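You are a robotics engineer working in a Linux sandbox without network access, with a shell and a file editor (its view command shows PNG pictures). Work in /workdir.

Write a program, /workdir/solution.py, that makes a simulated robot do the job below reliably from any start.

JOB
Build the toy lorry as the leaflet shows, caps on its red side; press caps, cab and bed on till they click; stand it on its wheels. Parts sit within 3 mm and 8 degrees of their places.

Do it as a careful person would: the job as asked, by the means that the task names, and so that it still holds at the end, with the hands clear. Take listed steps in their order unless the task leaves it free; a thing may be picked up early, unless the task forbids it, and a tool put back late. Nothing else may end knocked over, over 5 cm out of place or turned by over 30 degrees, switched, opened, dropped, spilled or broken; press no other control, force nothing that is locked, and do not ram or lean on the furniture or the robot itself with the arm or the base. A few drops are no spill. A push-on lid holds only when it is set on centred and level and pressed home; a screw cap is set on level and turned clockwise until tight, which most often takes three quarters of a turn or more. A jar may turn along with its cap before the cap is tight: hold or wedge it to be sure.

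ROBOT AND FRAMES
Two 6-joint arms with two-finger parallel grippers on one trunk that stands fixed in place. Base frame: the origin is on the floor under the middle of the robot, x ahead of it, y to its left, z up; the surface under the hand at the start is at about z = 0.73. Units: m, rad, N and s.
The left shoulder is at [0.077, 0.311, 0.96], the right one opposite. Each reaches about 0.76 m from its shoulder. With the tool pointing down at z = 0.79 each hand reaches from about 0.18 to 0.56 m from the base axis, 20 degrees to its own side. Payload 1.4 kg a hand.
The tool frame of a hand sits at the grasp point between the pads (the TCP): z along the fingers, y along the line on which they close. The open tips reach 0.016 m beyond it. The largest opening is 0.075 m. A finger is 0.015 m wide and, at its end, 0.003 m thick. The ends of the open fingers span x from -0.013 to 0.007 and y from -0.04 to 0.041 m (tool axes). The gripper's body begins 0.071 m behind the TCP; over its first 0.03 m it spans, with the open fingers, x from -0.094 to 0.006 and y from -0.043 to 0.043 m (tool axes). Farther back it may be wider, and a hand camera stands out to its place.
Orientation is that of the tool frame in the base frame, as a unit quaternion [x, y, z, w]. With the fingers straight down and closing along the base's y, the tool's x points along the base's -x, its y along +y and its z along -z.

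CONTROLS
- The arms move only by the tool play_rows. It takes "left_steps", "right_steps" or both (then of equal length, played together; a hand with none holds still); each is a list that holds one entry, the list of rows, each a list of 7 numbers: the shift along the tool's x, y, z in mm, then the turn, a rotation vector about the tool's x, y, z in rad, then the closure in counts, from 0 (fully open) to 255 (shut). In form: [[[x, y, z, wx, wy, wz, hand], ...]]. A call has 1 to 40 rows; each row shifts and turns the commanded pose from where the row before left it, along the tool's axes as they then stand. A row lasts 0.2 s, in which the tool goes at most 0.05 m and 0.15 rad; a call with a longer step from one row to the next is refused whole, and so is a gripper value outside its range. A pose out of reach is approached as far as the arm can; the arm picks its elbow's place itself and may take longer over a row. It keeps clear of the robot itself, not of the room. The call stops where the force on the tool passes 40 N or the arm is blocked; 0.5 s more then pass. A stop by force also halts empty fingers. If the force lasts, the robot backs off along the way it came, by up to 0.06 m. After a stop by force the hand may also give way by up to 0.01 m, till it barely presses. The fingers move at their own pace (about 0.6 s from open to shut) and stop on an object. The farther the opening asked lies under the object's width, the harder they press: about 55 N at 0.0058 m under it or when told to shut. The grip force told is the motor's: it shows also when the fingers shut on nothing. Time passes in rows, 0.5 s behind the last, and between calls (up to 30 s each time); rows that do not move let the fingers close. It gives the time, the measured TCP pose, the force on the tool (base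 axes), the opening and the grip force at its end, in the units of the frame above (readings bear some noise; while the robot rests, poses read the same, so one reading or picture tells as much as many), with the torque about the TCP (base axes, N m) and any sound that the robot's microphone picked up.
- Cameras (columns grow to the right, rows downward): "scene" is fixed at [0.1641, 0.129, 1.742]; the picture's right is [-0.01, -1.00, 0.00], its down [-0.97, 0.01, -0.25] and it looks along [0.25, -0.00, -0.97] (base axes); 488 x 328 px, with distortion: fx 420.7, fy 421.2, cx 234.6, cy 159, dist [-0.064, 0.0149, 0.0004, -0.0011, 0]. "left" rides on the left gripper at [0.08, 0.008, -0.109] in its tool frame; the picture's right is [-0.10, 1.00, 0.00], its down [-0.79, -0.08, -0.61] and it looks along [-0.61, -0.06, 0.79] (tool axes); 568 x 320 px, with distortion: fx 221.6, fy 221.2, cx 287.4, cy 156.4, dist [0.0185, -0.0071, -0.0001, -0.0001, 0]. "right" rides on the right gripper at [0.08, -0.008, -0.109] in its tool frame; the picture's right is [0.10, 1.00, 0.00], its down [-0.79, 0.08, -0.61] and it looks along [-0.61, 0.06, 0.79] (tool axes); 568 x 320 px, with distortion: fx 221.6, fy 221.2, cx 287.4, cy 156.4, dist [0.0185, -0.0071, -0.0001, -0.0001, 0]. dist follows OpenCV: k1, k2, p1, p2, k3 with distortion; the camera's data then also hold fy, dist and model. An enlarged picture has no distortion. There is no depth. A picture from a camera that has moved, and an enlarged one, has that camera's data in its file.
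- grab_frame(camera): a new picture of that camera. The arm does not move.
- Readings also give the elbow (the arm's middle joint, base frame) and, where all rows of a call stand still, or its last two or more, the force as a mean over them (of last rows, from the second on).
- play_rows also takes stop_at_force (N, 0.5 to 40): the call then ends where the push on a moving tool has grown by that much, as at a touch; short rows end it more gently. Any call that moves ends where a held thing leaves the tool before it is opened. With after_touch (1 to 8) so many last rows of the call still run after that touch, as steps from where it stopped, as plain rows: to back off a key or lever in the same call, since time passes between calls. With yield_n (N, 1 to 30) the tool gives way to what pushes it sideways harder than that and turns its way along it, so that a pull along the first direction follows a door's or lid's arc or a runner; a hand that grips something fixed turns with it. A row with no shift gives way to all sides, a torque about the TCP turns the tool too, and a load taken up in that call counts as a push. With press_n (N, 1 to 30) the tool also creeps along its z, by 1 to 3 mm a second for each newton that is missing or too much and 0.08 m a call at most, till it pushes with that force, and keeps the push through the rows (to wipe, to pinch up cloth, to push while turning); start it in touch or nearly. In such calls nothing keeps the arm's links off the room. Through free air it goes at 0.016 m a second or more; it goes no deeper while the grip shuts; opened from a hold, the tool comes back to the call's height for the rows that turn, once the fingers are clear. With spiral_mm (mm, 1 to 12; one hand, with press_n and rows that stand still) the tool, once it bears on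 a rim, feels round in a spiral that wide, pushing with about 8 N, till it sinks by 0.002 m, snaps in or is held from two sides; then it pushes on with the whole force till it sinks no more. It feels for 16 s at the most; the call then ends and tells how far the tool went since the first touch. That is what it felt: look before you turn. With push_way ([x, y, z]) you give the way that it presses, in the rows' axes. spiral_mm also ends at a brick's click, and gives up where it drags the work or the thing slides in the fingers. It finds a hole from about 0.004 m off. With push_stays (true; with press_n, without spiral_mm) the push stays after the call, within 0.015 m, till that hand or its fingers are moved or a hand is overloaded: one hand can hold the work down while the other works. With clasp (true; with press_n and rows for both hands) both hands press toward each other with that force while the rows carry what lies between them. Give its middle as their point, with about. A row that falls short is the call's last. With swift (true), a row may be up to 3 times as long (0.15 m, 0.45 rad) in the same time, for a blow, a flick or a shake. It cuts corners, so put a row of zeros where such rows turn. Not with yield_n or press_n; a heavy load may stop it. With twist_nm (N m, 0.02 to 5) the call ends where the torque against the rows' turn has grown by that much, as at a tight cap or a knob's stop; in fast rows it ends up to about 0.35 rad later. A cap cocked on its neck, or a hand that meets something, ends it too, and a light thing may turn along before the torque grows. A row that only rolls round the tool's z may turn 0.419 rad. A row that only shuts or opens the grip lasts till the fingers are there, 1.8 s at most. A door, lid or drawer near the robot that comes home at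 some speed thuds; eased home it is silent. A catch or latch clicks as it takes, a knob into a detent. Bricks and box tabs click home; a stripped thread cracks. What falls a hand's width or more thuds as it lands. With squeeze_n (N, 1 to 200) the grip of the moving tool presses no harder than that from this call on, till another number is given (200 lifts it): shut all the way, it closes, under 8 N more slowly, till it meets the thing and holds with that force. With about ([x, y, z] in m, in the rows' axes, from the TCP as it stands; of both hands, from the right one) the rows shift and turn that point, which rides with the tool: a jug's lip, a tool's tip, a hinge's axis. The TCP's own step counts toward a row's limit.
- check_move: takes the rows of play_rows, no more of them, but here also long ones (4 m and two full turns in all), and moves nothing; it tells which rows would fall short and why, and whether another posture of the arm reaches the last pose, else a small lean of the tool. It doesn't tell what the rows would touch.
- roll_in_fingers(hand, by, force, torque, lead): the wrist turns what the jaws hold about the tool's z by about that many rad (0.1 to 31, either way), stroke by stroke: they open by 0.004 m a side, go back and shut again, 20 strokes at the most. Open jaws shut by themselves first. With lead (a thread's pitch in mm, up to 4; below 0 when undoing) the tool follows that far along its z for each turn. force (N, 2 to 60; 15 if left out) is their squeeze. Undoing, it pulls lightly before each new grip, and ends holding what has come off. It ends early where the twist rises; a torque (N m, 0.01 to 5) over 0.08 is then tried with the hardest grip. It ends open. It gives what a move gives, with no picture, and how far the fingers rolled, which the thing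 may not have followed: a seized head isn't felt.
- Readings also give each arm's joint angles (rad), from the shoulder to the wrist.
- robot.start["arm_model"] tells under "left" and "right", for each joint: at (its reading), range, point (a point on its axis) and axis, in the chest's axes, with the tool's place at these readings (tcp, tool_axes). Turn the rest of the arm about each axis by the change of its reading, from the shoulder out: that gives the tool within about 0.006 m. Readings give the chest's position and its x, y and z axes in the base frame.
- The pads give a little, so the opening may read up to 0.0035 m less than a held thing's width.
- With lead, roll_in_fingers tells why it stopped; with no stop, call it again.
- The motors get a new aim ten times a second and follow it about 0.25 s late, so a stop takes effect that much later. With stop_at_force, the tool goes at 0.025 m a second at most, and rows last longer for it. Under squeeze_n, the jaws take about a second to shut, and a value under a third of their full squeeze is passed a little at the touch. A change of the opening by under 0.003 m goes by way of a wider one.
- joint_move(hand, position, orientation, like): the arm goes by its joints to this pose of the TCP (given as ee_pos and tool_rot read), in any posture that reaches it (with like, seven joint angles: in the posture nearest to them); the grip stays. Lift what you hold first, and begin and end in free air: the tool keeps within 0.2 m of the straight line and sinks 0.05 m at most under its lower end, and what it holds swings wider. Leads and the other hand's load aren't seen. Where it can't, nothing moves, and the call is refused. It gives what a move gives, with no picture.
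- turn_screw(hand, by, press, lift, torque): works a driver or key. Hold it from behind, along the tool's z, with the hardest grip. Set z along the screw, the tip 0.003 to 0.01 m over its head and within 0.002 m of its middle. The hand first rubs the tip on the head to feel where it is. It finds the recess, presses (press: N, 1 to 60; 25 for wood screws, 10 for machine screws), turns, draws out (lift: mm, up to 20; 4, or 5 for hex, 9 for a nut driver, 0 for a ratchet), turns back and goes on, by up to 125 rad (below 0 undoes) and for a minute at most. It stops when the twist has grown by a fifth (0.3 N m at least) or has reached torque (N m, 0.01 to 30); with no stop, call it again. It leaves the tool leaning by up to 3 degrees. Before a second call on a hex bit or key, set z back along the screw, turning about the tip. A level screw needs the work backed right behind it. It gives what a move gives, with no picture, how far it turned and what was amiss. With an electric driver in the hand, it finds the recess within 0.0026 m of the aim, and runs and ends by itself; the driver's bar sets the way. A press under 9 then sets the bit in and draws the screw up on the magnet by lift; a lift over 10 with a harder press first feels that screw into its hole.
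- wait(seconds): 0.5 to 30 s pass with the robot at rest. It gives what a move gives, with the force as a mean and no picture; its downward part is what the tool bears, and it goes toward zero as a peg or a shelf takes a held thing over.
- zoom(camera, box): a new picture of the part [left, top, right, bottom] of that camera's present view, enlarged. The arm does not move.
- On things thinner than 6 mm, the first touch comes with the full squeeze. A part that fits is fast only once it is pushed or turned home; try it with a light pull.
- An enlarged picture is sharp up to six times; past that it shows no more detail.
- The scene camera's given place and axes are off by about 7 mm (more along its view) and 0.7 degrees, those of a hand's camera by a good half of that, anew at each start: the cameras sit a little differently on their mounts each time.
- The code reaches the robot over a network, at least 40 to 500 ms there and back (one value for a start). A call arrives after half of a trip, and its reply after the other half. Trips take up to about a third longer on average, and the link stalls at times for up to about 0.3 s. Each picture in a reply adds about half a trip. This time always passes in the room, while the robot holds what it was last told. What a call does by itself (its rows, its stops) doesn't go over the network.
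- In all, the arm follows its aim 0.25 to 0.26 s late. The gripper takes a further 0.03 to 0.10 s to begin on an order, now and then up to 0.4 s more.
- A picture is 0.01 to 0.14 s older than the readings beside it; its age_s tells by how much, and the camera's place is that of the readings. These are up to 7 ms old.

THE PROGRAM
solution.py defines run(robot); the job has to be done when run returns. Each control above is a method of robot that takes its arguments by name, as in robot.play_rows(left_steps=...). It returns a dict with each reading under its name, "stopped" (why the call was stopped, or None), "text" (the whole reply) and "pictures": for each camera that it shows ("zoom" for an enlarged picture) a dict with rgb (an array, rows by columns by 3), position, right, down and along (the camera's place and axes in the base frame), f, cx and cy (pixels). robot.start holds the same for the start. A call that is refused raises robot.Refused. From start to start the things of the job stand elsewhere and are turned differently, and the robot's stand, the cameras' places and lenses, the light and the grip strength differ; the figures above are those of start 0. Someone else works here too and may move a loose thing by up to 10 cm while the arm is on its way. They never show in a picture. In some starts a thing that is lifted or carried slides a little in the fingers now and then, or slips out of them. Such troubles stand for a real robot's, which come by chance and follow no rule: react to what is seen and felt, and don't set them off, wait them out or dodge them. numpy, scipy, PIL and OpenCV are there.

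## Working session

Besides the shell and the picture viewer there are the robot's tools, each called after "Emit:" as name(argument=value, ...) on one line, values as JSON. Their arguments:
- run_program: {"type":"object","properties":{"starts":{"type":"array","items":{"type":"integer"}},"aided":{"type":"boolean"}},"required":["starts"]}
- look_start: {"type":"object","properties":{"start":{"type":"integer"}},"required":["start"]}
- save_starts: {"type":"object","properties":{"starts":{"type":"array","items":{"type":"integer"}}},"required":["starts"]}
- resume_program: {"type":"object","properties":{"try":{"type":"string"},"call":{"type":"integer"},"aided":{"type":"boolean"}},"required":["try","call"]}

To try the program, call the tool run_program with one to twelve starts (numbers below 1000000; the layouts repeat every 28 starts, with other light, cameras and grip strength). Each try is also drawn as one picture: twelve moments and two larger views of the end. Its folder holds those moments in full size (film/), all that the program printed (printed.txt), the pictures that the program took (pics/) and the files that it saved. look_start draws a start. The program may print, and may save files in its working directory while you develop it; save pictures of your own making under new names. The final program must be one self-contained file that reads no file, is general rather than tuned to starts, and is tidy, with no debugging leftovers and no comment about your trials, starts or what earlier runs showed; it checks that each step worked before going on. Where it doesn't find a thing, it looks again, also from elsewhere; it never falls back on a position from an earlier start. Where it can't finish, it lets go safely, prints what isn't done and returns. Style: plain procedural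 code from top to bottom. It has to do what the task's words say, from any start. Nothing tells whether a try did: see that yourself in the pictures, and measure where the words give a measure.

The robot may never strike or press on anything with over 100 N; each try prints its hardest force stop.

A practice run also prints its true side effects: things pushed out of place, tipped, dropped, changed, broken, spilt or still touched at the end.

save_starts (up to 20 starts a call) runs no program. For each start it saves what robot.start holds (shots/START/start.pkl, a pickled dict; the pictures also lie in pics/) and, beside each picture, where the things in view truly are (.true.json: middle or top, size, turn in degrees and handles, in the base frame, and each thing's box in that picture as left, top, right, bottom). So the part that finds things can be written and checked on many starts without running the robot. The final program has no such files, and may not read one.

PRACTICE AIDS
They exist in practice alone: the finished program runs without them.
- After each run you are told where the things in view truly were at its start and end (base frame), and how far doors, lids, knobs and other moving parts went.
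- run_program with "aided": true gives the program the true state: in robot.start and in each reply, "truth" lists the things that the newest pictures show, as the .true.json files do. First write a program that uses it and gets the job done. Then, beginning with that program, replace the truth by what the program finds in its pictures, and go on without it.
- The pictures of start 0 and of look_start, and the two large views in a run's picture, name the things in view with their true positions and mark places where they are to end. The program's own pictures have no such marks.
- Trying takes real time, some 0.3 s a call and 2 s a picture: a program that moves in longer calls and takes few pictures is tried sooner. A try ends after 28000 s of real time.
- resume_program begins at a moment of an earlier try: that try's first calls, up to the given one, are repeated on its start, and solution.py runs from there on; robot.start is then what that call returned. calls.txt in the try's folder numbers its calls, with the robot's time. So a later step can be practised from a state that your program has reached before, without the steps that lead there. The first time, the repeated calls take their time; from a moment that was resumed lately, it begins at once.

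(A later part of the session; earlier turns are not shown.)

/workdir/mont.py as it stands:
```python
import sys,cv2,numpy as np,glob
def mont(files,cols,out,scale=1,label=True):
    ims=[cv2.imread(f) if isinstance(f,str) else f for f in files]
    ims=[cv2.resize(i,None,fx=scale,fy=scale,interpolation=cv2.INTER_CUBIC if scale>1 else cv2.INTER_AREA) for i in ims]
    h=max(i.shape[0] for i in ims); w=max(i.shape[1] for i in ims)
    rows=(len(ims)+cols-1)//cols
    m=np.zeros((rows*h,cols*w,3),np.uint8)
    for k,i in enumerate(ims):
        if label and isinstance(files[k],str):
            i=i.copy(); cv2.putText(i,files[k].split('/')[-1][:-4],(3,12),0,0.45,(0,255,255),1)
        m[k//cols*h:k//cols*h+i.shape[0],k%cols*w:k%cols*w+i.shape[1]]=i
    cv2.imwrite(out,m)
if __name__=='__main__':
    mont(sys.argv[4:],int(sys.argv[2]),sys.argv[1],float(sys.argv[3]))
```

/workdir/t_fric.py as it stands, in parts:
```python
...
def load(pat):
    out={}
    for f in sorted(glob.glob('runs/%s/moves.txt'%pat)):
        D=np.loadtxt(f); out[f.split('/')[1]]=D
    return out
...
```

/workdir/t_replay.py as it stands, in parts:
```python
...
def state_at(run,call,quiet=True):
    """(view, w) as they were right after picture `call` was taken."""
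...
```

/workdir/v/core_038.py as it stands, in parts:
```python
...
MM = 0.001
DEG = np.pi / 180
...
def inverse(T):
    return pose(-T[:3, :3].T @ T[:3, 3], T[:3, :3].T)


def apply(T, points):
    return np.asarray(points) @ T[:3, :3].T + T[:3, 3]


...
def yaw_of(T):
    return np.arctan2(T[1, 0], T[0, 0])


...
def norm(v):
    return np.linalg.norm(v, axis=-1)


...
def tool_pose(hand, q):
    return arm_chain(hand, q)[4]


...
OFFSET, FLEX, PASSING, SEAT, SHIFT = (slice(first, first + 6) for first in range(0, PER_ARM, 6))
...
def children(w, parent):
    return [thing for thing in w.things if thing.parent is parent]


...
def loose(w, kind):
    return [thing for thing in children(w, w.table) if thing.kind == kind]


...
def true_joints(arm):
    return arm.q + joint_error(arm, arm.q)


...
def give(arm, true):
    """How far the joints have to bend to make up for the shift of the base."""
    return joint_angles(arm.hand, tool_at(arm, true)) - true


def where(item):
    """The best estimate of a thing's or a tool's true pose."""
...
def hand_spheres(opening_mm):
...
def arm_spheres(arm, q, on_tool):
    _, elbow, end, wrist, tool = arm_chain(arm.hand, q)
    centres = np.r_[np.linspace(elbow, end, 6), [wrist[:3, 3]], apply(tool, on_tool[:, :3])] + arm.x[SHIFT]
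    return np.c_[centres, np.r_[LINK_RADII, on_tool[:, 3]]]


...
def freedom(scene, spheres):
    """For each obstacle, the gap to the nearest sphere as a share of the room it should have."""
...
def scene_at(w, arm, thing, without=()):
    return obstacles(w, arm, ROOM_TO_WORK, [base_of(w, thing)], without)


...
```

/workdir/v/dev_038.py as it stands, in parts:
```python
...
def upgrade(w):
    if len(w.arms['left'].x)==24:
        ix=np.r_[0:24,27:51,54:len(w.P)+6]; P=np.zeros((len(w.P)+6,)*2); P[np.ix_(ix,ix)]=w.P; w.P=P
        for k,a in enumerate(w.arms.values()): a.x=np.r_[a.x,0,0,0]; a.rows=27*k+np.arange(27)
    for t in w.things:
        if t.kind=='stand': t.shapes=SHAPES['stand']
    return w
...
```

View /workdir/v/m.jpg

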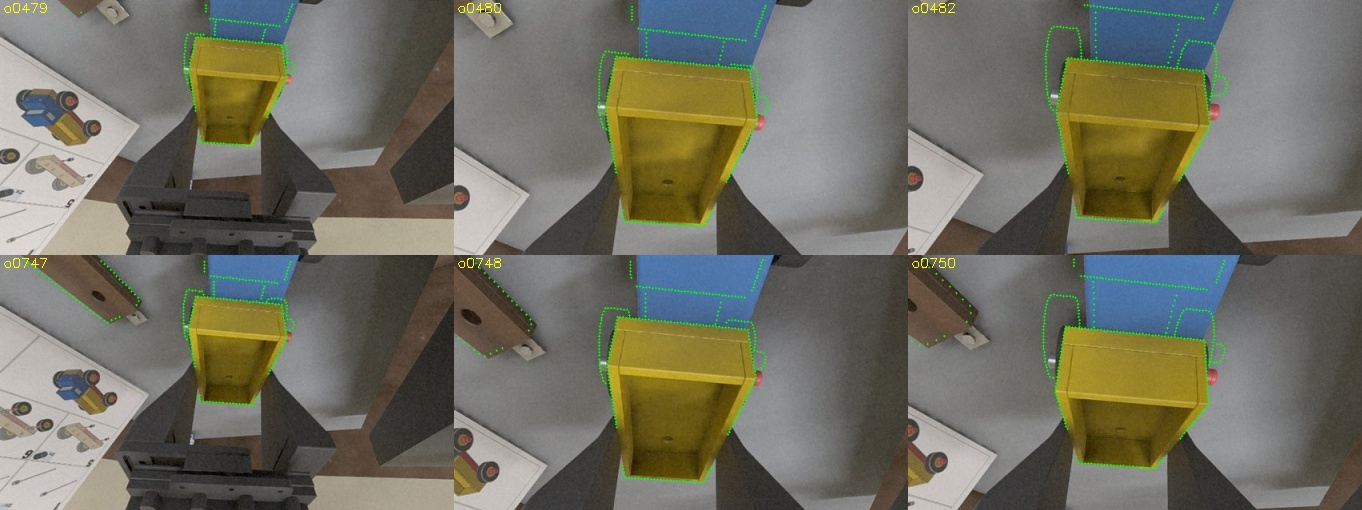

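```bash
cd /workdir && sed -n 218,240p runs/038_start43/log.txt | cut -c1-230; ls runs/038_start43/o03[789]*.jpg; python3 mont.py v/m.jpg 3 0.8 $(ls runs/038_start43/o03[78]*.jpg | head -9)
```

```text
 369   604 STEP 12 fit_on_axle cap 1 0.1015 cpu 88
 369   604 MOVE cost 22.5 ('cap', 'table') cpu 2
 369   604 PICK cap right [604.4 -92.1 730.1] up [-0. -0.  1.] dir 0 gripcost 0.0 w12
 374   620  at lean 45 q [ 12.  74.  35.  51. -39. -56.] | cab+0.65/3.3 bed+0.90/0.7 whe+1.00/2.4 cha+0.82/0.2 cap+1.00/1.4 spa+0.75/0.4
 375   620  check True tool z 70 | cap+0.99/0.6
 377   625  check True tool z 37 | cap+0.86/1.2
 379   627  check True tool z 23 | jig-0.65/3.9 cap+0.75/3.9
 383   634  settled 4 [ -6.9  -2.2 -15.8]
 384   634  check True tool z 24 | cap+0.79/1.9
 385   637  settled 1 [ 1.2 -0.1  2.4]
 388   641  held 10.9 [-8.5  0.  -8.6] [ 0.  -0.4  0. ] (0.47, 0.82, 0.38)
 388   641 PUT cap on table
 390   650  at lean 45 q [ 48.  36. 118.  -8.  22.  22.] | cab-0.53/5.4 bed+0.86/2.5 whe+1.00/0.8 cha+0.95/1.1
 393   653  in h32 miss [-3.1 -2.8  3. ]  | cab-0.00/0.3 bed+0.81/3.0 whe+1.00/1.1 cap+1.00/1.4
 395   656  in h10 miss [-0.5 -1.1 -3.4]  | cap-0.45/0.5
 397   661  push 0 F [-0.7  0.9  0.3] at 
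 399   665 MOVE cost 3.0 ('cap', 'axle') cpu 1
 399   665 PICK cap left [375.   0. 730.] up [0. 0. 1.] dir 0 gripcost 0.0 w12
 403   677 NUDGED cap [16.4  9.9  1.8 -0.1 -0.4  0.2] 1.00/4.6 -> 1.00/2.6
 403   677 NOTICED cab [516.4 -44.1  -0. ] [-0.  0.  1.] 33 (0.73, 0.22, 0.77)
 403   677  at lean 30 q [-46.  29. 113.   5.  -2.   1.] | cab-0.08/0.2 bed+1.00/2.5 jig+1.00/0.8 whe+1.00/1.5 whe+0.97/0.5 cha+0.91/0.7 cap+1.00/2.6 cap+1.00/1.5
 404   677  check True tool z 69 | cap+0.98/2.1
 406   682  check True tool z 33 | cap+0.98/0.9
runs/038_start43/o0373.jpg
runs/038_start43/o0375.jpg
runs/038_start43/o0377.jpg
runs/038_start43/o0379.jpg
runs/038_start43/o0384.jpg
runs/038_start43/o0388.jpg
runs/038_start43/o0390.jpg
runs/038_start43/o0391.jpg
runs/038_start43/o0393.jpg
runs/038_start43/o0395.jpg
```

View /workdir/v/m.jpg

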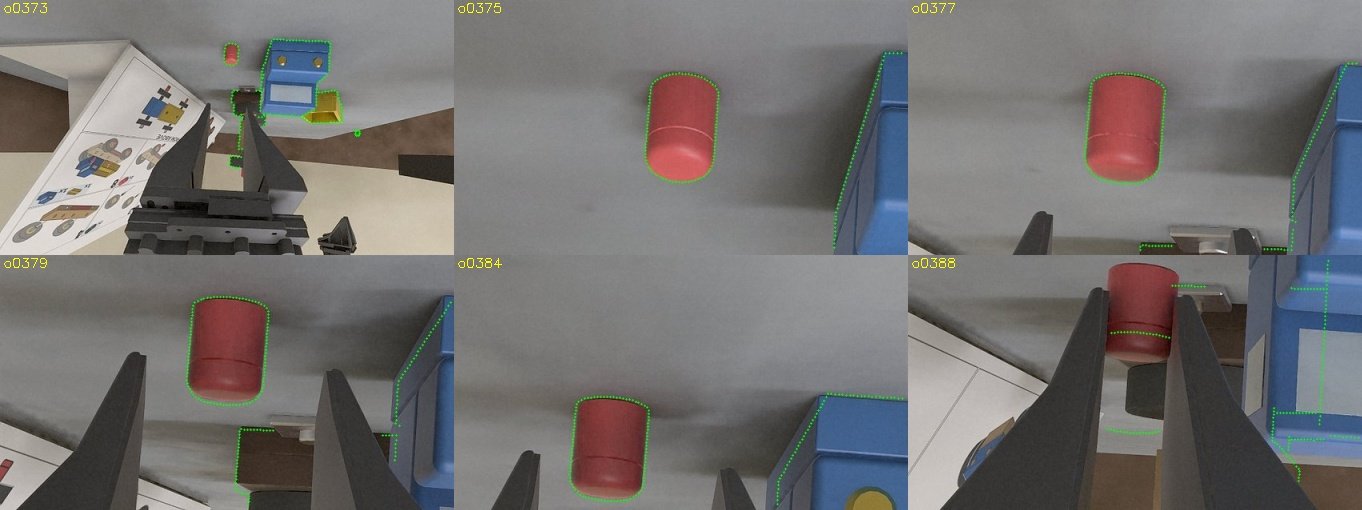

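```bash
cd /workdir && for n in 376 378 380 381 382 383 385 386 387 389; do grep -A22 "^$n " runs/038_start43/texts.txt | grep "^$n \|right_ee\|right_contact\|right_moment\|right_joint\|reach\|heard\|short" | tr '\n' ' ' | cut -c1-420; echo; done; cat > v/c1.py <<'E'
import sys; sys.path.insert(0,'/workdir')
from t_replay import *
np.set_printoptions(precision=3,suppress=True,linewidth=200)
for call in (377,379,384,388):
    view,w=state_at('038_start43',call); arm=view.arm
    cap=min(loose(w,'cap')+children(w,arm),key=lambda t:norm(where(t)[:3,3]-where(arm)[:3,3]))
    sc=scene_at(w,arm,cap); sp=arm_spheres(arm,true_joints(arm),hand_spheres(round(arm.opening/MM))); fr=freedom(sc,sp)*sc.rooms
    print(call,'tool',where(arm)[:3,3],'give',(give(arm,true_joints(arm))/DEG).round(1),'shift',arm.x[SHIFT]/MM)
    for k in np.argsort(fr)[:4]:
        g=[(freedom(sc,sp[i:i+1])*sc.rooms)[k] for i in range(len(sp))]; i=int(np.argmin(g))
        print('   gap %.1f'%(fr[k]/MM),'box',sc.poses[k][:3,3],'sphere',i,'on tool',apply(inverse(where(arm)),sp[i,:3])/MM,sp[i,3])
    cab=loose(w,'cab')[0]; print('   cab',cab.T[:3,3],yaw_of(cab.T)/DEG,'corners on tool'); 
    if call==379: print((apply(inverse(where(arm))@where(cab),cab.shapes[1].points)/MM).round())
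E
CORE=/workdir/v/core_038.py DEVF=/workdir/v/dev_038.py python3 v/c1.py
```

```text
376 play_rows {} t: 624.8 right_ee_pos: [0.6123, -0.0948, 0.7603] right_contact_force: [-0.4, -0.3, 0.3] right_moment: [0.02, -0.01, 0.0] right_joint angles: [0.225, 1.361, 0.0, 0.585, 0.834, 0.89, -0.965] 

378 play_rows {} t: 627.4 right_ee_pos: [0.6139, -0.0986, 0.742] right_contact_force: [-3.4, -0.4, 0.4] right_moment: [-0.01, 0.05, -0.02] right_joint angles: [0.218, 1.414, 0.0, 0.553, 0.822, 0.888, -0.963] 

380 play_rows {} t: 629.6 right_ee_pos: [0.6113, -0.1006, 0.7379] right_contact_force: [-2.3, -0.1, 1.5] right_moment: [-0.02, -0.05, 0.02] right_joint angles: [0.215, 1.405, 0.0, 0.585, 0.81, 0.888, -0.963] 

381 play_rows {} t: 631.3 right_ee_pos: [0.6151, -0.106, 0.7305] right_contact_force: [3.0, 0.8, 1.6] right_moment: [0.18, -0.03, -0.1] right_joint angles: [0.206, 1.468, 0.0, 0.48, 0.86, 0.888, -0.969] 

382 play_rows {} t: 633.0 right_ee_pos: [0.6166, -0.1018, 0.7406] right_contact_force: [4.1, 0.4, -0.3] right_moment: [0.0, 0.0, 0.0] right_joint angles: [0.213, 1.435, 0.0, 0.513, 0.845, 0.892, -0.976] 

383 play_rows {} t: 634.3 right_ee_pos: [0.6224, -0.0972, 0.757] right_contact_force: [0.9, -1.3, -0.7] right_moment: [-0.05, -0.06, -0.02] right_joint angles: [0.218, 1.365, 0.0, 0.602, 0.773, 0.89, -0.969] 

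385 play_rows {} t: 636.9 right_ee_pos: [0.6159, -0.0999, 0.7426] right_contact_force: [2.1, 0.8, 0.9] right_moment: [-0.04, 0.0, 0.02] right_joint angles: [0.215, 1.443, 0.0, 0.489, 0.862, 0.89, -0.963] 

386 play_rows {} t: 638.4 right_ee_pos: [0.6173, -0.0998, 0.7328] right_contact_force: [4.2, 0.6, 0.5] right_moment: [-0.02, -0.01, -0.01] right_joint angles: [0.215, 1.497, 0.0, 0.414, 0.885, 0.89, -0.963] 

387 play_rows {} t: 640.7 right_ee_pos: [0.6235, -0.0991, 0.7789] right_contact_force: [-4.8, -1.0, 0.5] right_moment: [0.03, -0.06, 0.01] right_joint angles: [0.213, 1.353, 0.0, 0.541, 0.852, 0.887, -0.963] 

389 play_rows {} t: 649.7 right_ee_pos: [0.3859, -0.0101, 0.7611] right_contact_force: [0.9, 0.8, -1.1] right_moment: [-0.02, 0.06, 0.02] right_joint angles: [0.836, 0.632, 0.0, 2.059, -0.141, 1.958, 0.393] 

377 tool [ 0.602 -0.094  0.767] give [ -0.1 -12.1  20.8  -8.7  -0.   -0.1] shift [-24.533  -6.439  15.876]
   gap 9.6 box [ 0.606 -0.091  0.738] sphere 7 on tool [  5.507 -16.493  14.6  ] 0.0014933333333333333
   gap 10.0 box [ 0.554 -0.056  0.759] sphere 47 on tool [-14.22  18.3   -6.  ] 0.0033
   gap 11.3 box [ 0.549 -0.086  0.748] sphere 22 on tool [ 4.8 17.2  5. ] 0.0022
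   gap 18.6 box [ 0.552 -0.067  0.734] sphere 10 on tool [ 5.507 16.493 14.6  ] 0.0014933333333333333
   cab [ 0.552 -0.067 -0.   ] -98.59106296765154 corners on tool
379 tool [ 0.606 -0.097  0.752] give [ -0.1 -13.1  22.9  -9.7  -0.   -0.1] shift [-24.559  -6.709  16.486]
   gap 6.5 box [ 0.    0.   -0.27] sphere 10 on tool [ 5.507 16.493 14.6  ] 0.0014933333333333333
   gap 6.6 box [ 0.606 -0.091  0.738] sphere 10 on tool [ 5.507 16.493 14.6  ] 0.0014933333333333333
   gap 10.5 box [ 0.549 -0.086  0.748] sphere 67 on tool [  1.917  20.083 -19.   ] 0.005083333333333334
   gap 12.2 box [ 0.554 -0.056  0.759] sphere 71 on tool [-24.083  20.083 -19.   ] 0.005083333333333334
   cab [ 0.552 -0.067 -0.   ] -98.59216210531235 corners on tool
[[-20.  84.  36.]
 [-47.  84.  10.]
 [-24.  42.  40.]
 [-50.  42.  14.]
 [  4.  80.  12.]
 [-23.  80. -14.]
 [  0.  38.  16.]
 [-26.  38. -10.]]
384 tool [ 0.603 -0.097  0.758] give [ -0.2 -12.   20.2  -8.   -0.1  -0.2] shift [-24.911  -7.337  18.725]
   gap 8.2 box [ 0.606 -0.091  0.738] sphere 7 on tool [  5.507 -16.493  14.6  ] 0.0014933333333333333
   gap 9.6 box [ 0.549 -0.086  0.748] sphere 55 on tool [  3.  19. -12.] 0.004
   gap 10.3 box [ 0.554 -0.056  0.759] sphere 60 on tool [-24.  19. -12.] 0.004
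   gap 11.9 box [ 0.    0.   -0.27] sphere 10 on tool [ 5.507 16.493 14.6  ] 0.0014933333333333333
   cab [ 0.552 -0.067 -0.   ] -98.58700664666138 corners on tool
388 tool [ 0.607 -0.098  0.778] give [ -0.2 -13.5  22.8  -9.1  -0.1  -0.2] shift [-24.947  -7.588  19.538]
   gap 27.1 box [ 0.554 -0.056  0.759] sphere 35 on tool [-9.78  8.2  -0.  ] 0.0027
   gap 29.1 box [ 0.55  -0.086  0.748] sphere 10 on tool [ 5.507  6.993 14.6  ] 0.0014933333333333333
   gap 32.3 box [ 0.    0.   -0.27] sphere 10 on tool [ 5.507  6.993 14.6  ] 0.0014933333333333333
   gap 37.4 box [ 0.552 -0.067  0.734] sphere 10 on tool [ 5.507  6.993 14.6  ] 0.0014933333333333333
   cab [ 0.552 -0.067 -0.   ] -98.58347395606678 corners on tool
```

```bash
cd /workdir && python3 - <<'E'
import numpy as np
np.set_printoptions(precision=1,suppress=True,linewidth=200)
M=np.loadtxt('runs/038_start43/moves.txt')
for r in M:
    if 371<=r[0]<=389:
        q0,a0,a2,a,q=r[4:34].reshape(5,6)*180/np.pi
        print(int(r[0]),'n',int(r[2]),'aim',a,'q',q,'aim-q',a-q,'F',r[34:])
E
```

```text
371 n 2 aim [-34.4   0.7  92.   79.8  -0.3  -2.3] q [-34.6   0.4  92.   79.9  -0.4  -2.3] aim-q [ 0.2  0.2 -0.  -0.1  0.2  0.1] F [ 0.1 -0.1  0.1]
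372 n 31 aim [ 12.6  74.5  34.6  51.1 -39.5 -56. ] q [ 12.3  73.4  35.3  50.7 -38.7 -55.5] aim-q [ 0.3  1.2 -0.7  0.3 -0.8 -0.5] F [1.9 0.2 0.8]
376 n 6 aim [ 13.   80.1  31.5  48.5 -39.7 -55.2] q [ 12.9  78.   33.5  47.8 -39.1 -55.2] aim-q [ 0.1  2.1 -2.   0.7 -0.7 -0. ] F [-0.4 -0.3  0.3]
378 n 4 aim [ 12.2  82.1  30.   48.  -39.7 -55.2] q [ 12.5  80.8  32.1  46.9 -39.  -55.1] aim-q [-0.3  1.4 -2.   1.1 -0.7 -0.1] F [-3.4 -0.4  0.4]
380 n 2 aim [ 11.7  82.2  31.1  47.8 -38.7 -55.8] q [ 12.3  80.6  33.3  46.4 -39.2 -55.2] aim-q [-0.6  1.6 -2.2  1.4  0.5 -0.5] F [-2.3 -0.1  1.5]
381 n 3 aim [ 11.5  83.1  29.4  48.5 -38.4 -56.1] q [ 11.8  84.3  27.2  49.4 -39.1 -55.5] aim-q [-0.3 -1.2  2.1 -0.9  0.7 -0.6] F [3.  0.8 1.6]
382 n 4 aim [ 12.5  80.1  31.6  47.2 -38.3 -56.1] q [ 12.2  81.9  30.   47.9 -38.9 -55.8] aim-q [ 0.3 -1.8  1.6 -0.7  0.6 -0.3] F [ 4.1  0.4 -0.3]
383 n 1 aim [ 12.7  79.7  32.1  47.1 -39.2 -55.3] q [ 12.5  78.2  34.6  44.2 -39.1 -55.4] aim-q [ 0.2  1.5 -2.5  2.9 -0.1  0.1] F [ 0.9 -1.3 -0.7]
385 n 4 aim [ 12.1  82.9  28.8  48.7 -39.3 -55.2] q [ 12.3  82.3  28.7  48.9 -39.  -55.2] aim-q [-0.2  0.6  0.  -0.2 -0.3 -0. ] F [2.1 0.8 0.9]
386 n 2 aim [ 12.1  82.9  28.8  48.7 -39.3 -55.2] q [ 12.3  85.9  23.5  50.8 -39.  -55.2] aim-q [-0.2 -3.   5.3 -2.1 -0.3  0. ] F [4.2 0.6 0.5]
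387 n 7 aim [ 12.1  80.1  26.7  51.8 -39.3 -55.2] q [ 12.3  77.5  30.9  48.9 -39.1 -55.2] aim-q [-0.1  2.7 -4.2  2.9 -0.2  0. ] F [-4.8 -1.   0.5]
389 n 34 aim [ 47.9  35.4 118.3  -9.   22.6  22.8] q [ 47.9  36.3 118.   -8.1  22.3  22.5] aim-q [ 0.1 -0.8  0.4 -0.9  0.4  0.3] F [ 0.9  0.8 -1.1]
```

```bash
cd /workdir && cat > v/c2.py <<'E'
import sys; sys.path.insert(0,'/workdir')
from t_replay import *
rows=[]
for d in sorted(glob.glob('/workdir/runs/03[58]_start*')):
    fs=sorted(glob.glob(d+'/w*.pkl')); w=upgrade(pickle.load(open(fs[-1],'rb'))[2]); M=np.loadtxt(d+'/moves.txt')
    print(d[-11:],[(a.x[SHIFT]/MM).round() for a in w.arms.values()],[(a.x[OFFSET]/DEG).round(1) for a in w.arms.values()])
    for r in M:
        arm=w.arms['left' if r[1] else 'right']; q0,a0,a2,a,q=r[4:34].reshape(5,6)
        if norm(r[34:])>7: continue
        t=a+arm.x[OFFSET]; g=give(arm,t); e=np.eye(6)[2]*0.01; s=(give(arm,t+e)[2]-g[2])/0.01
        rows.append((a[2]/DEG,g[2]/DEG,s,(a-q)[2]/DEG,norm(tool_pose(arm.hand,a)[:3,3]-tool_pose(arm.hand,q)[:3,3])/MM,int(d[-11:].split('_')[0][-2:])))
R=np.array(rows)
for lo,hi in zip([-9,-.6,-.5,-.4,-.3,-.2,-.1,-.05,0.05,.1,.2,.3,.5],[-.6,-.5,-.4,-.3,-.2,-.1,-.05,0.05,.1,.2,.3,.5,9]):
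    k=(R[:,2]>lo)&(R[:,2]<=hi)
    if k.sum(): print('s %.2f..%.2f n %d q3 %.0f give %.1f | aim-q3 rms %.2f max %.1f | mm rms %.1f max %.1f'%(lo,hi,k.sum(),R[k,0].mean(),R[k,1].mean(),np.sqrt((R[k,3]**2).mean()),abs(R[k,3]).max(),np.sqrt((R[k,4]**2).mean()),R[k,4].max()))
E
CORE=/workdir/v/core_038.py DEVF=/workdir/v/dev_038.py python3 v/c2.py
```

```text
035_start15 [array([9., 7., 0.]), array([-28.,   1.,   7.])] [array([ 0.7, -0.9,  1. ,  1.3,  2.5, -1.6]), array([-0.4,  1.1, -1.8, -4.9,  0.6,  2.4])]
035_start23 [array([-30.,   2.,   4.]), array([15., -3., -0.])] [array([-0.9, -0. , -0.4, -6.6, -1.9, -0.5]), array([ 0.3, -0.6,  0.2,  3. ,  0.3, -2.4])]
035_start24 [array([ 5., -4.,  1.]), array([-11.,  -1.,   4.])] [array([ 0.1, -0.5,  0.2,  1.1, -0.7,  2.4]), array([ 0.3, -0.4,  0.6, -3.6,  1.4,  3.5])]
035_start29 [array([-5.,  2.,  2.]), array([-16.,   3.,   4.])] [array([-0.1, -0.4,  0.2, -1.7,  0.1, -0.8]), array([-0.2, -0.8,  0.4, -4. ,  0.9,  0.1])]
035_start41 [array([ 3., -4.,  2.]), array([ 9., -3.,  2.])] [array([-0.6, -0.1,  0.1,  1. , -3.5, -1.7]), array([ 0.7, -0.6,  0.7,  1.1,  1.4,  2.2])]
038_start20 [array([-10.,  -3.,   0.]), array([12.,  1., -2.])] [array([ 0.4, -0.6, -0.2, -1.6, -0.1,  3.1]), array([ 0.4, -0.1, -0.4,  2.9,  0.5, -5.6])]
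038_start23 [array([-39.,   3.,  11.]), array([17., -4., -3.])] [array([-0.5,  2.5, -2.6, -7. , -1.9, -0.5]), array([ 0.6, -1.2,  0.5,  3.2,  0.2, -2.3])]
038_start24 [array([ 5., -4.,  0.]), array([-11.,  -3.,   4.])] [array([ 0.2, -0.4, -0.1,  1.1, -0.7,  2.5]), array([ 0.4, -0.6,  0.4, -3.4,  1.5,  3.7])]
038_start36 [array([-7., -6.,  0.]), array([  4., -11.,   2.])] [array([ 0.9, -0.9,  0.5, -0.8, -0.5, -0.1]), array([ 0. , -0.6,  0.4, -0.4, -1.8,  5. ])]
038_start39 [array([-1.,  5.,  2.]), array([7., 4., 0.])] [array([-0.2, -1.3,  1.2, -1.5,  0.6, -2.5]), array([-0.3, -0.4,  0.4,  2.1,  1. , -2. ])]
038_start41 [array([ 3., -4., -0.]), array([ 9., -3.,  2.])] [array([-0.5, -0.7,  0.4,  1.2, -3.5, -1.5]), array([ 0.7, -0.5,  0.5,  1. ,  1.3,  2.2])]
038_start43 [array([4., 3., 0.]), array([-26.,  -8.,  14.])] [array([ 1.3, -1.2,  1.1,  1.2,  2.6, -1.2]), array([ 0.5,  1. , -0.5, -6.7,  0.4,  2.6])]
038_start46 [array([17., -7., -2.]), array([17., -3., -2.])] [array([ 0.9, -0. , -0.4,  5. , -1.1, -1.9]), array([ 0.9, -0.9,  0.2,  2.9,  1.3, -0.3])]
s -9.00..-0.60 n 11 q3 27 give 27.7 | aim-q3 rms 1.43 max 3.1 | mm rms 9.5 max 17.3
s -0.60..-0.50 n 24 q3 32 give 27.0 | aim-q3 rms 2.06 max 5.3 | mm rms 7.3 max 13.3
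s -0.50..-0.40 n 21 q3 35 give 22.8 | aim-q3 rms 1.45 max 2.8 | mm rms 11.1 max 30.5
s -0.40..-0.30 n 19 q3 39 give 16.9 | aim-q3 rms 1.84 max 3.5 | mm rms 8.5 max 21.8
s -0.30..-0.20 n 26 q3 41 give 11.0 | aim-q3 rms 1.20 max 2.5 | mm rms 10.0 max 26.0
s -0.20..-0.10 n 157 q3 57 give 10.8 | aim-q3 rms 1.16 max 4.2 | mm rms 8.5 max 20.0
s -0.10..-0.05 n 309 q3 60 give 5.9 | aim-q3 rms 0.90 max 4.8 | mm rms 9.1 max 36.3
s -0.05..0.05 n 3825 q3 94 give -0.3 | aim-q3 rms 1.12 max 32.2 | mm rms 10.2 max 158.5
s 0.05..0.10 n 482 q3 70 give -3.9 | aim-q3 rms 0.91 max 5.0 | mm rms 8.8 max 45.2
s 0.10..0.20 n 194 q3 60 give -6.4 | aim-q3 rms 1.23 max 8.4 | mm rms 12.0 max 66.8
s 0.20..0.30 n 61 q3 52 give -8.7 | aim-q3 rms 0.94 max 3.2 | mm rms 9.0 max 17.4
s 0.30..0.50 n 43 q3 50 give -10.5 | aim-q3 rms 1.10 max 2.4 | mm rms 12.1 max 26.7
s 0.50..9.00 n 18 q3 40 give -12.1 | aim-q3 rms 1.34 max 2.6 | mm rms 10.5 max 17.2
```

```bash
cd /workdir && grep -B6 -A8 "SETBACK" runs/038_start20/log.txt | cut -c1-200; grep -B4 -A8 "SETBACK" runs/038_start23/log.txt | cut -c1-200; grep -A60 "STEP 1 " runs/038_start20/log.txt | cut -c1-180 | tail -32
```

```text
 522   798  look_for wheel True [ 0.2  0.1 85.8] cha+1.00/1.5 axl+0.90/0.8 whe+0.97/0.8
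 522   798 STEP 11 fit_on_axle cap 0 0.1015 cpu 175
 522   798 MOVE cost 2.2 ('cap', 'axle') cpu 1
 522   798 PICK cap right [ 363.2 -250.   730.1] up [0. 0. 1.] dir 0 gripcost 0.0 w12
 526   808 NOTICED cap [ 331.1 -295.5    0. ] [-0. -0.  1.] 1 (1.0, 0.1, 1.0)
 527   808  at lean 20 q [  9.  11. 137.  10.  -2.   1.] | cab+0.57/0.6 jig+0.94/0.9 cap-0.00/0.0
 527   808 SETBACK the cap is not where it was
 528   811  push 0 F [ 0.4 -0.5 -0.1] at 
 530   813 MOVE cost 1.6 ('cap', 'axle') cpu 1
 530   813 PICK cap right [ 330.7 -295.2  730. ] up [-0.  0.  1.] dir 0 gripcost 0.0 w12
 533   817  at lean 20 q [  2.   5. 144.  12.  10.  37.] | whe+0.97/1.3 whe+0.75/1.3 bed+1.00/2.8 jig+1.00/0.7 cha+0.88/1.1 cap+1.00/2.3
 534   817  check True tool z 70 | cap+0.97/1.8
 536   820  check True tool z 36 | cap+0.90/0.8
 538   822  check True tool z 26 | cap+1.00/0.5
 540   825  settled 2 [-0.1 -0.   0.1]
 237   382  held 43.49999999999999 [-0.3 -0.  -1. ] [ 0.  0. -0.] (1.0, 0.34, 0.61)
 237   382 PUT chassis on jig
 238   388 STOPPED stopped in row 28 (right hand): the held thing left the tool; the commanded pose is now the measured one
 238   388 HEARD heard: thud
 238   388 SETBACK the chassis has slipped out of the fingers
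 246   405 NOTICED chassis [599.5  36.3   0. ] [ 0. -0.  1.] 1 (0.83, 0.02, 0.78)
 247   405 SHOVED chassis [-17.7  -0.1   0. ] 0.82/0.4 -> 0.97/0.8
 247   405 SEARCHED chassis 1 calls 9 cab14(410,-432) jig55(500,60) whe17(320,227) bed11(303,-304) whe38(556,289) lea0(636,45 up[0. 1. 0.]) cap25(417,-128) cap8(282,-207) spa14(396,458) spa9(225,191) 
 247   405 MOVE cost 56.7 ('chassis', 'table') cpu 42
 247   405 PICK chassis left [603.2  19.  730. ] up [ 0. -0.  1.] dir 15.0 gripcost 12.7 w44
 250   446 UNEXPECTED view
 251   446  at lean 36 q [-17.  68.  43.  50.  27.  57.] | whe+0.92/2.0 jig-0.45/0.7 whe+0.98/2.6 bed+0.96/2.7 axl+0.95/2.9 cap+0.75/0.5 cap+0.75/0.8 spa+1.00/0.3 spa+0.86/1.2 cha+0.98/3.6
 252   446  check True tool z 72 | whe+0.99/0.7 cha+0.99/2.8
  84   126  in h32 miss [ 0.6 -0.2 -0.1]  | whe+0.97/0.4 cha+0.62/1.0 cap+1.00/0.9
  86   128  in h10 miss [0.4 0.8 1.4]  | whe+0.86/0.4 cha+0.51/0.9 cap+1.00/0.9
  88   131  push 0 F [0.1 0.  0. ] at 
  90   135 MOVE cost inf  cpu 11
  90   135 PICK chassis right [ 405.2 -315.   730. ] up [-0.  0.  1.] dir 91.0 gripcost 6.7 w44
  93   157  at lean 52 q [-33.  13. 144.   5. -50. -63.] | whe+0.97/0.2 cab+0.73/0.5 bed+0.81/1.8 jig+0.84/0.5 cha+0.96/1.9 whe+0.97/0.3 axl+0.90/0.2 axl+0.80/0.3 whe+0.92/0.7 cap+
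  94   157  check True tool z 76 | whe+1.00/0.7 jig+0.65/0.4 cha+0.96/1.4 cap+1.00/1.0 spa+1.00/0.6
  96   160 SHOVED chassis [ 1.   0.3 -0.2] 0.87/1.2 -> 0.94/1.1
  96   160  check True tool z 43 | jig+1.00/0.8 cha+0.93/1.1 whe+1.00/0.4 cap+0.93/0.8 spa+0.71/0.6 spa+0.88/0.6 spa+1.00/0.5 spa+1.00/0.4
  98   163  check True tool z 24 | jig+0.86/2.1 cha+0.73/2.5 axl+0.91/0.3 axl+0.94/0.3
 101   166  settled 3 [0.1 0.6 0.5]
 102   166  check True tool z 17 | cha+0.68/1.3 axl+1.00/0.1 axl+0.85/1.3
 102   166  settled 0 [-1.2 -1.   1. ]
 105   171  held 43.7 [-0.4  0.  -1.9] [-0.  -0.2 -0.1] (0.63, 0.59, 1.0)
 105   171 PUT chassis on spacer
 107   178  at lean 52 q [ 17.  73.  41.  16. -25. -15.] | cha+0.85/0.1 axl+0.86/1.4 whe+0.79/0.9 spa+1.00/1.2 spa+1.00/1.0
 109   178  check True tool z 74 | cha+1.00/0.3 spa+1.00/0.5
 111   183  in h20 miss [-1.6 -0.8 -4.5]  | cha+0.76/0.4 spa+1.00/0.4 spa+1.00/0.9
 112   183  check True tool z 43 | cha+0.89/0.5 spa+1.00/0.5
 114   186  in h0 miss [-5.7 -1.9 -8.8]  | cha+0.72/0.6 spa+1.00/0.6
 115   189  settled 1 [0.8 0.6 1.5]
 118   195 PUT chassis on table
 120   203  at lean 52 q [-31.  24. 131.  24. -52. -86.] | whe+0.89/0.8 cab+0.65/0.4 bed+0.84/2.4 cha+0.74/0.1 whe-0.57/0.6 axl-0.54/0.1 axl+0.80/0.8 cap+1.00/0.8 cap+0.91/0.2 spa+
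 123   207  in h32 miss [ 0.6 -0.1  0.2]  | whe+1.00/0.3 cab+0.57/0.7 cha+0.72/0.6 axl+0.89/0.4 axl+0.81/0.8 cap+0.97/0.3 spa+1.00/0.1
 125   209  in h10 miss [-2.   1.1 -0.2]  | whe+0.93/0.1 cab+0.53/0.6 cha+0.59/0.4 axl+1.00/0.2 axl+0.97/1.2 cap+0.91/0.3 spa+0.94/1.0
 127   213  push 0 F [0.4 0.7 2.8] at 
 129   218 MOVE cost inf  cpu 10
 129   218 PICK chassis right [ 400. -300.  730.] up [0. 0. 1.] dir 91.0 gripcost 0.0 w44
 132   239  at lean 30 q [ -9.  17. 127.  21. -28. -59.] | whe+1.00/1.2 cab+0.90/0.2 jig+0.90/0.2 cha+1.00/0.5 whe+1.00/0.3 axl+0.94/0.7 axl+1.00/0.4 whe+0.75/0.5 cap+1.00/0.8 cap+
 133   239  check True tool z 79 | whe+1.00/0.5 jig+0.70/0.2 cha+1.00/0.2 whe+1.00/0.3 cap+1.00/0.3
 135   242  check True tool z 45 | whe+1.00/0.8 jig-0.62/0.2 cha+1.00/0.5 whe+1.00/0.5 cap-0.00/0.0 spa+1.00/0.3
 137   245  check True tool z 25 | jig-0.64/0.2 cha+0.97/0.8 whe+1.00/0.5 cap-0.00/0.0 spa+1.00/0.3
```

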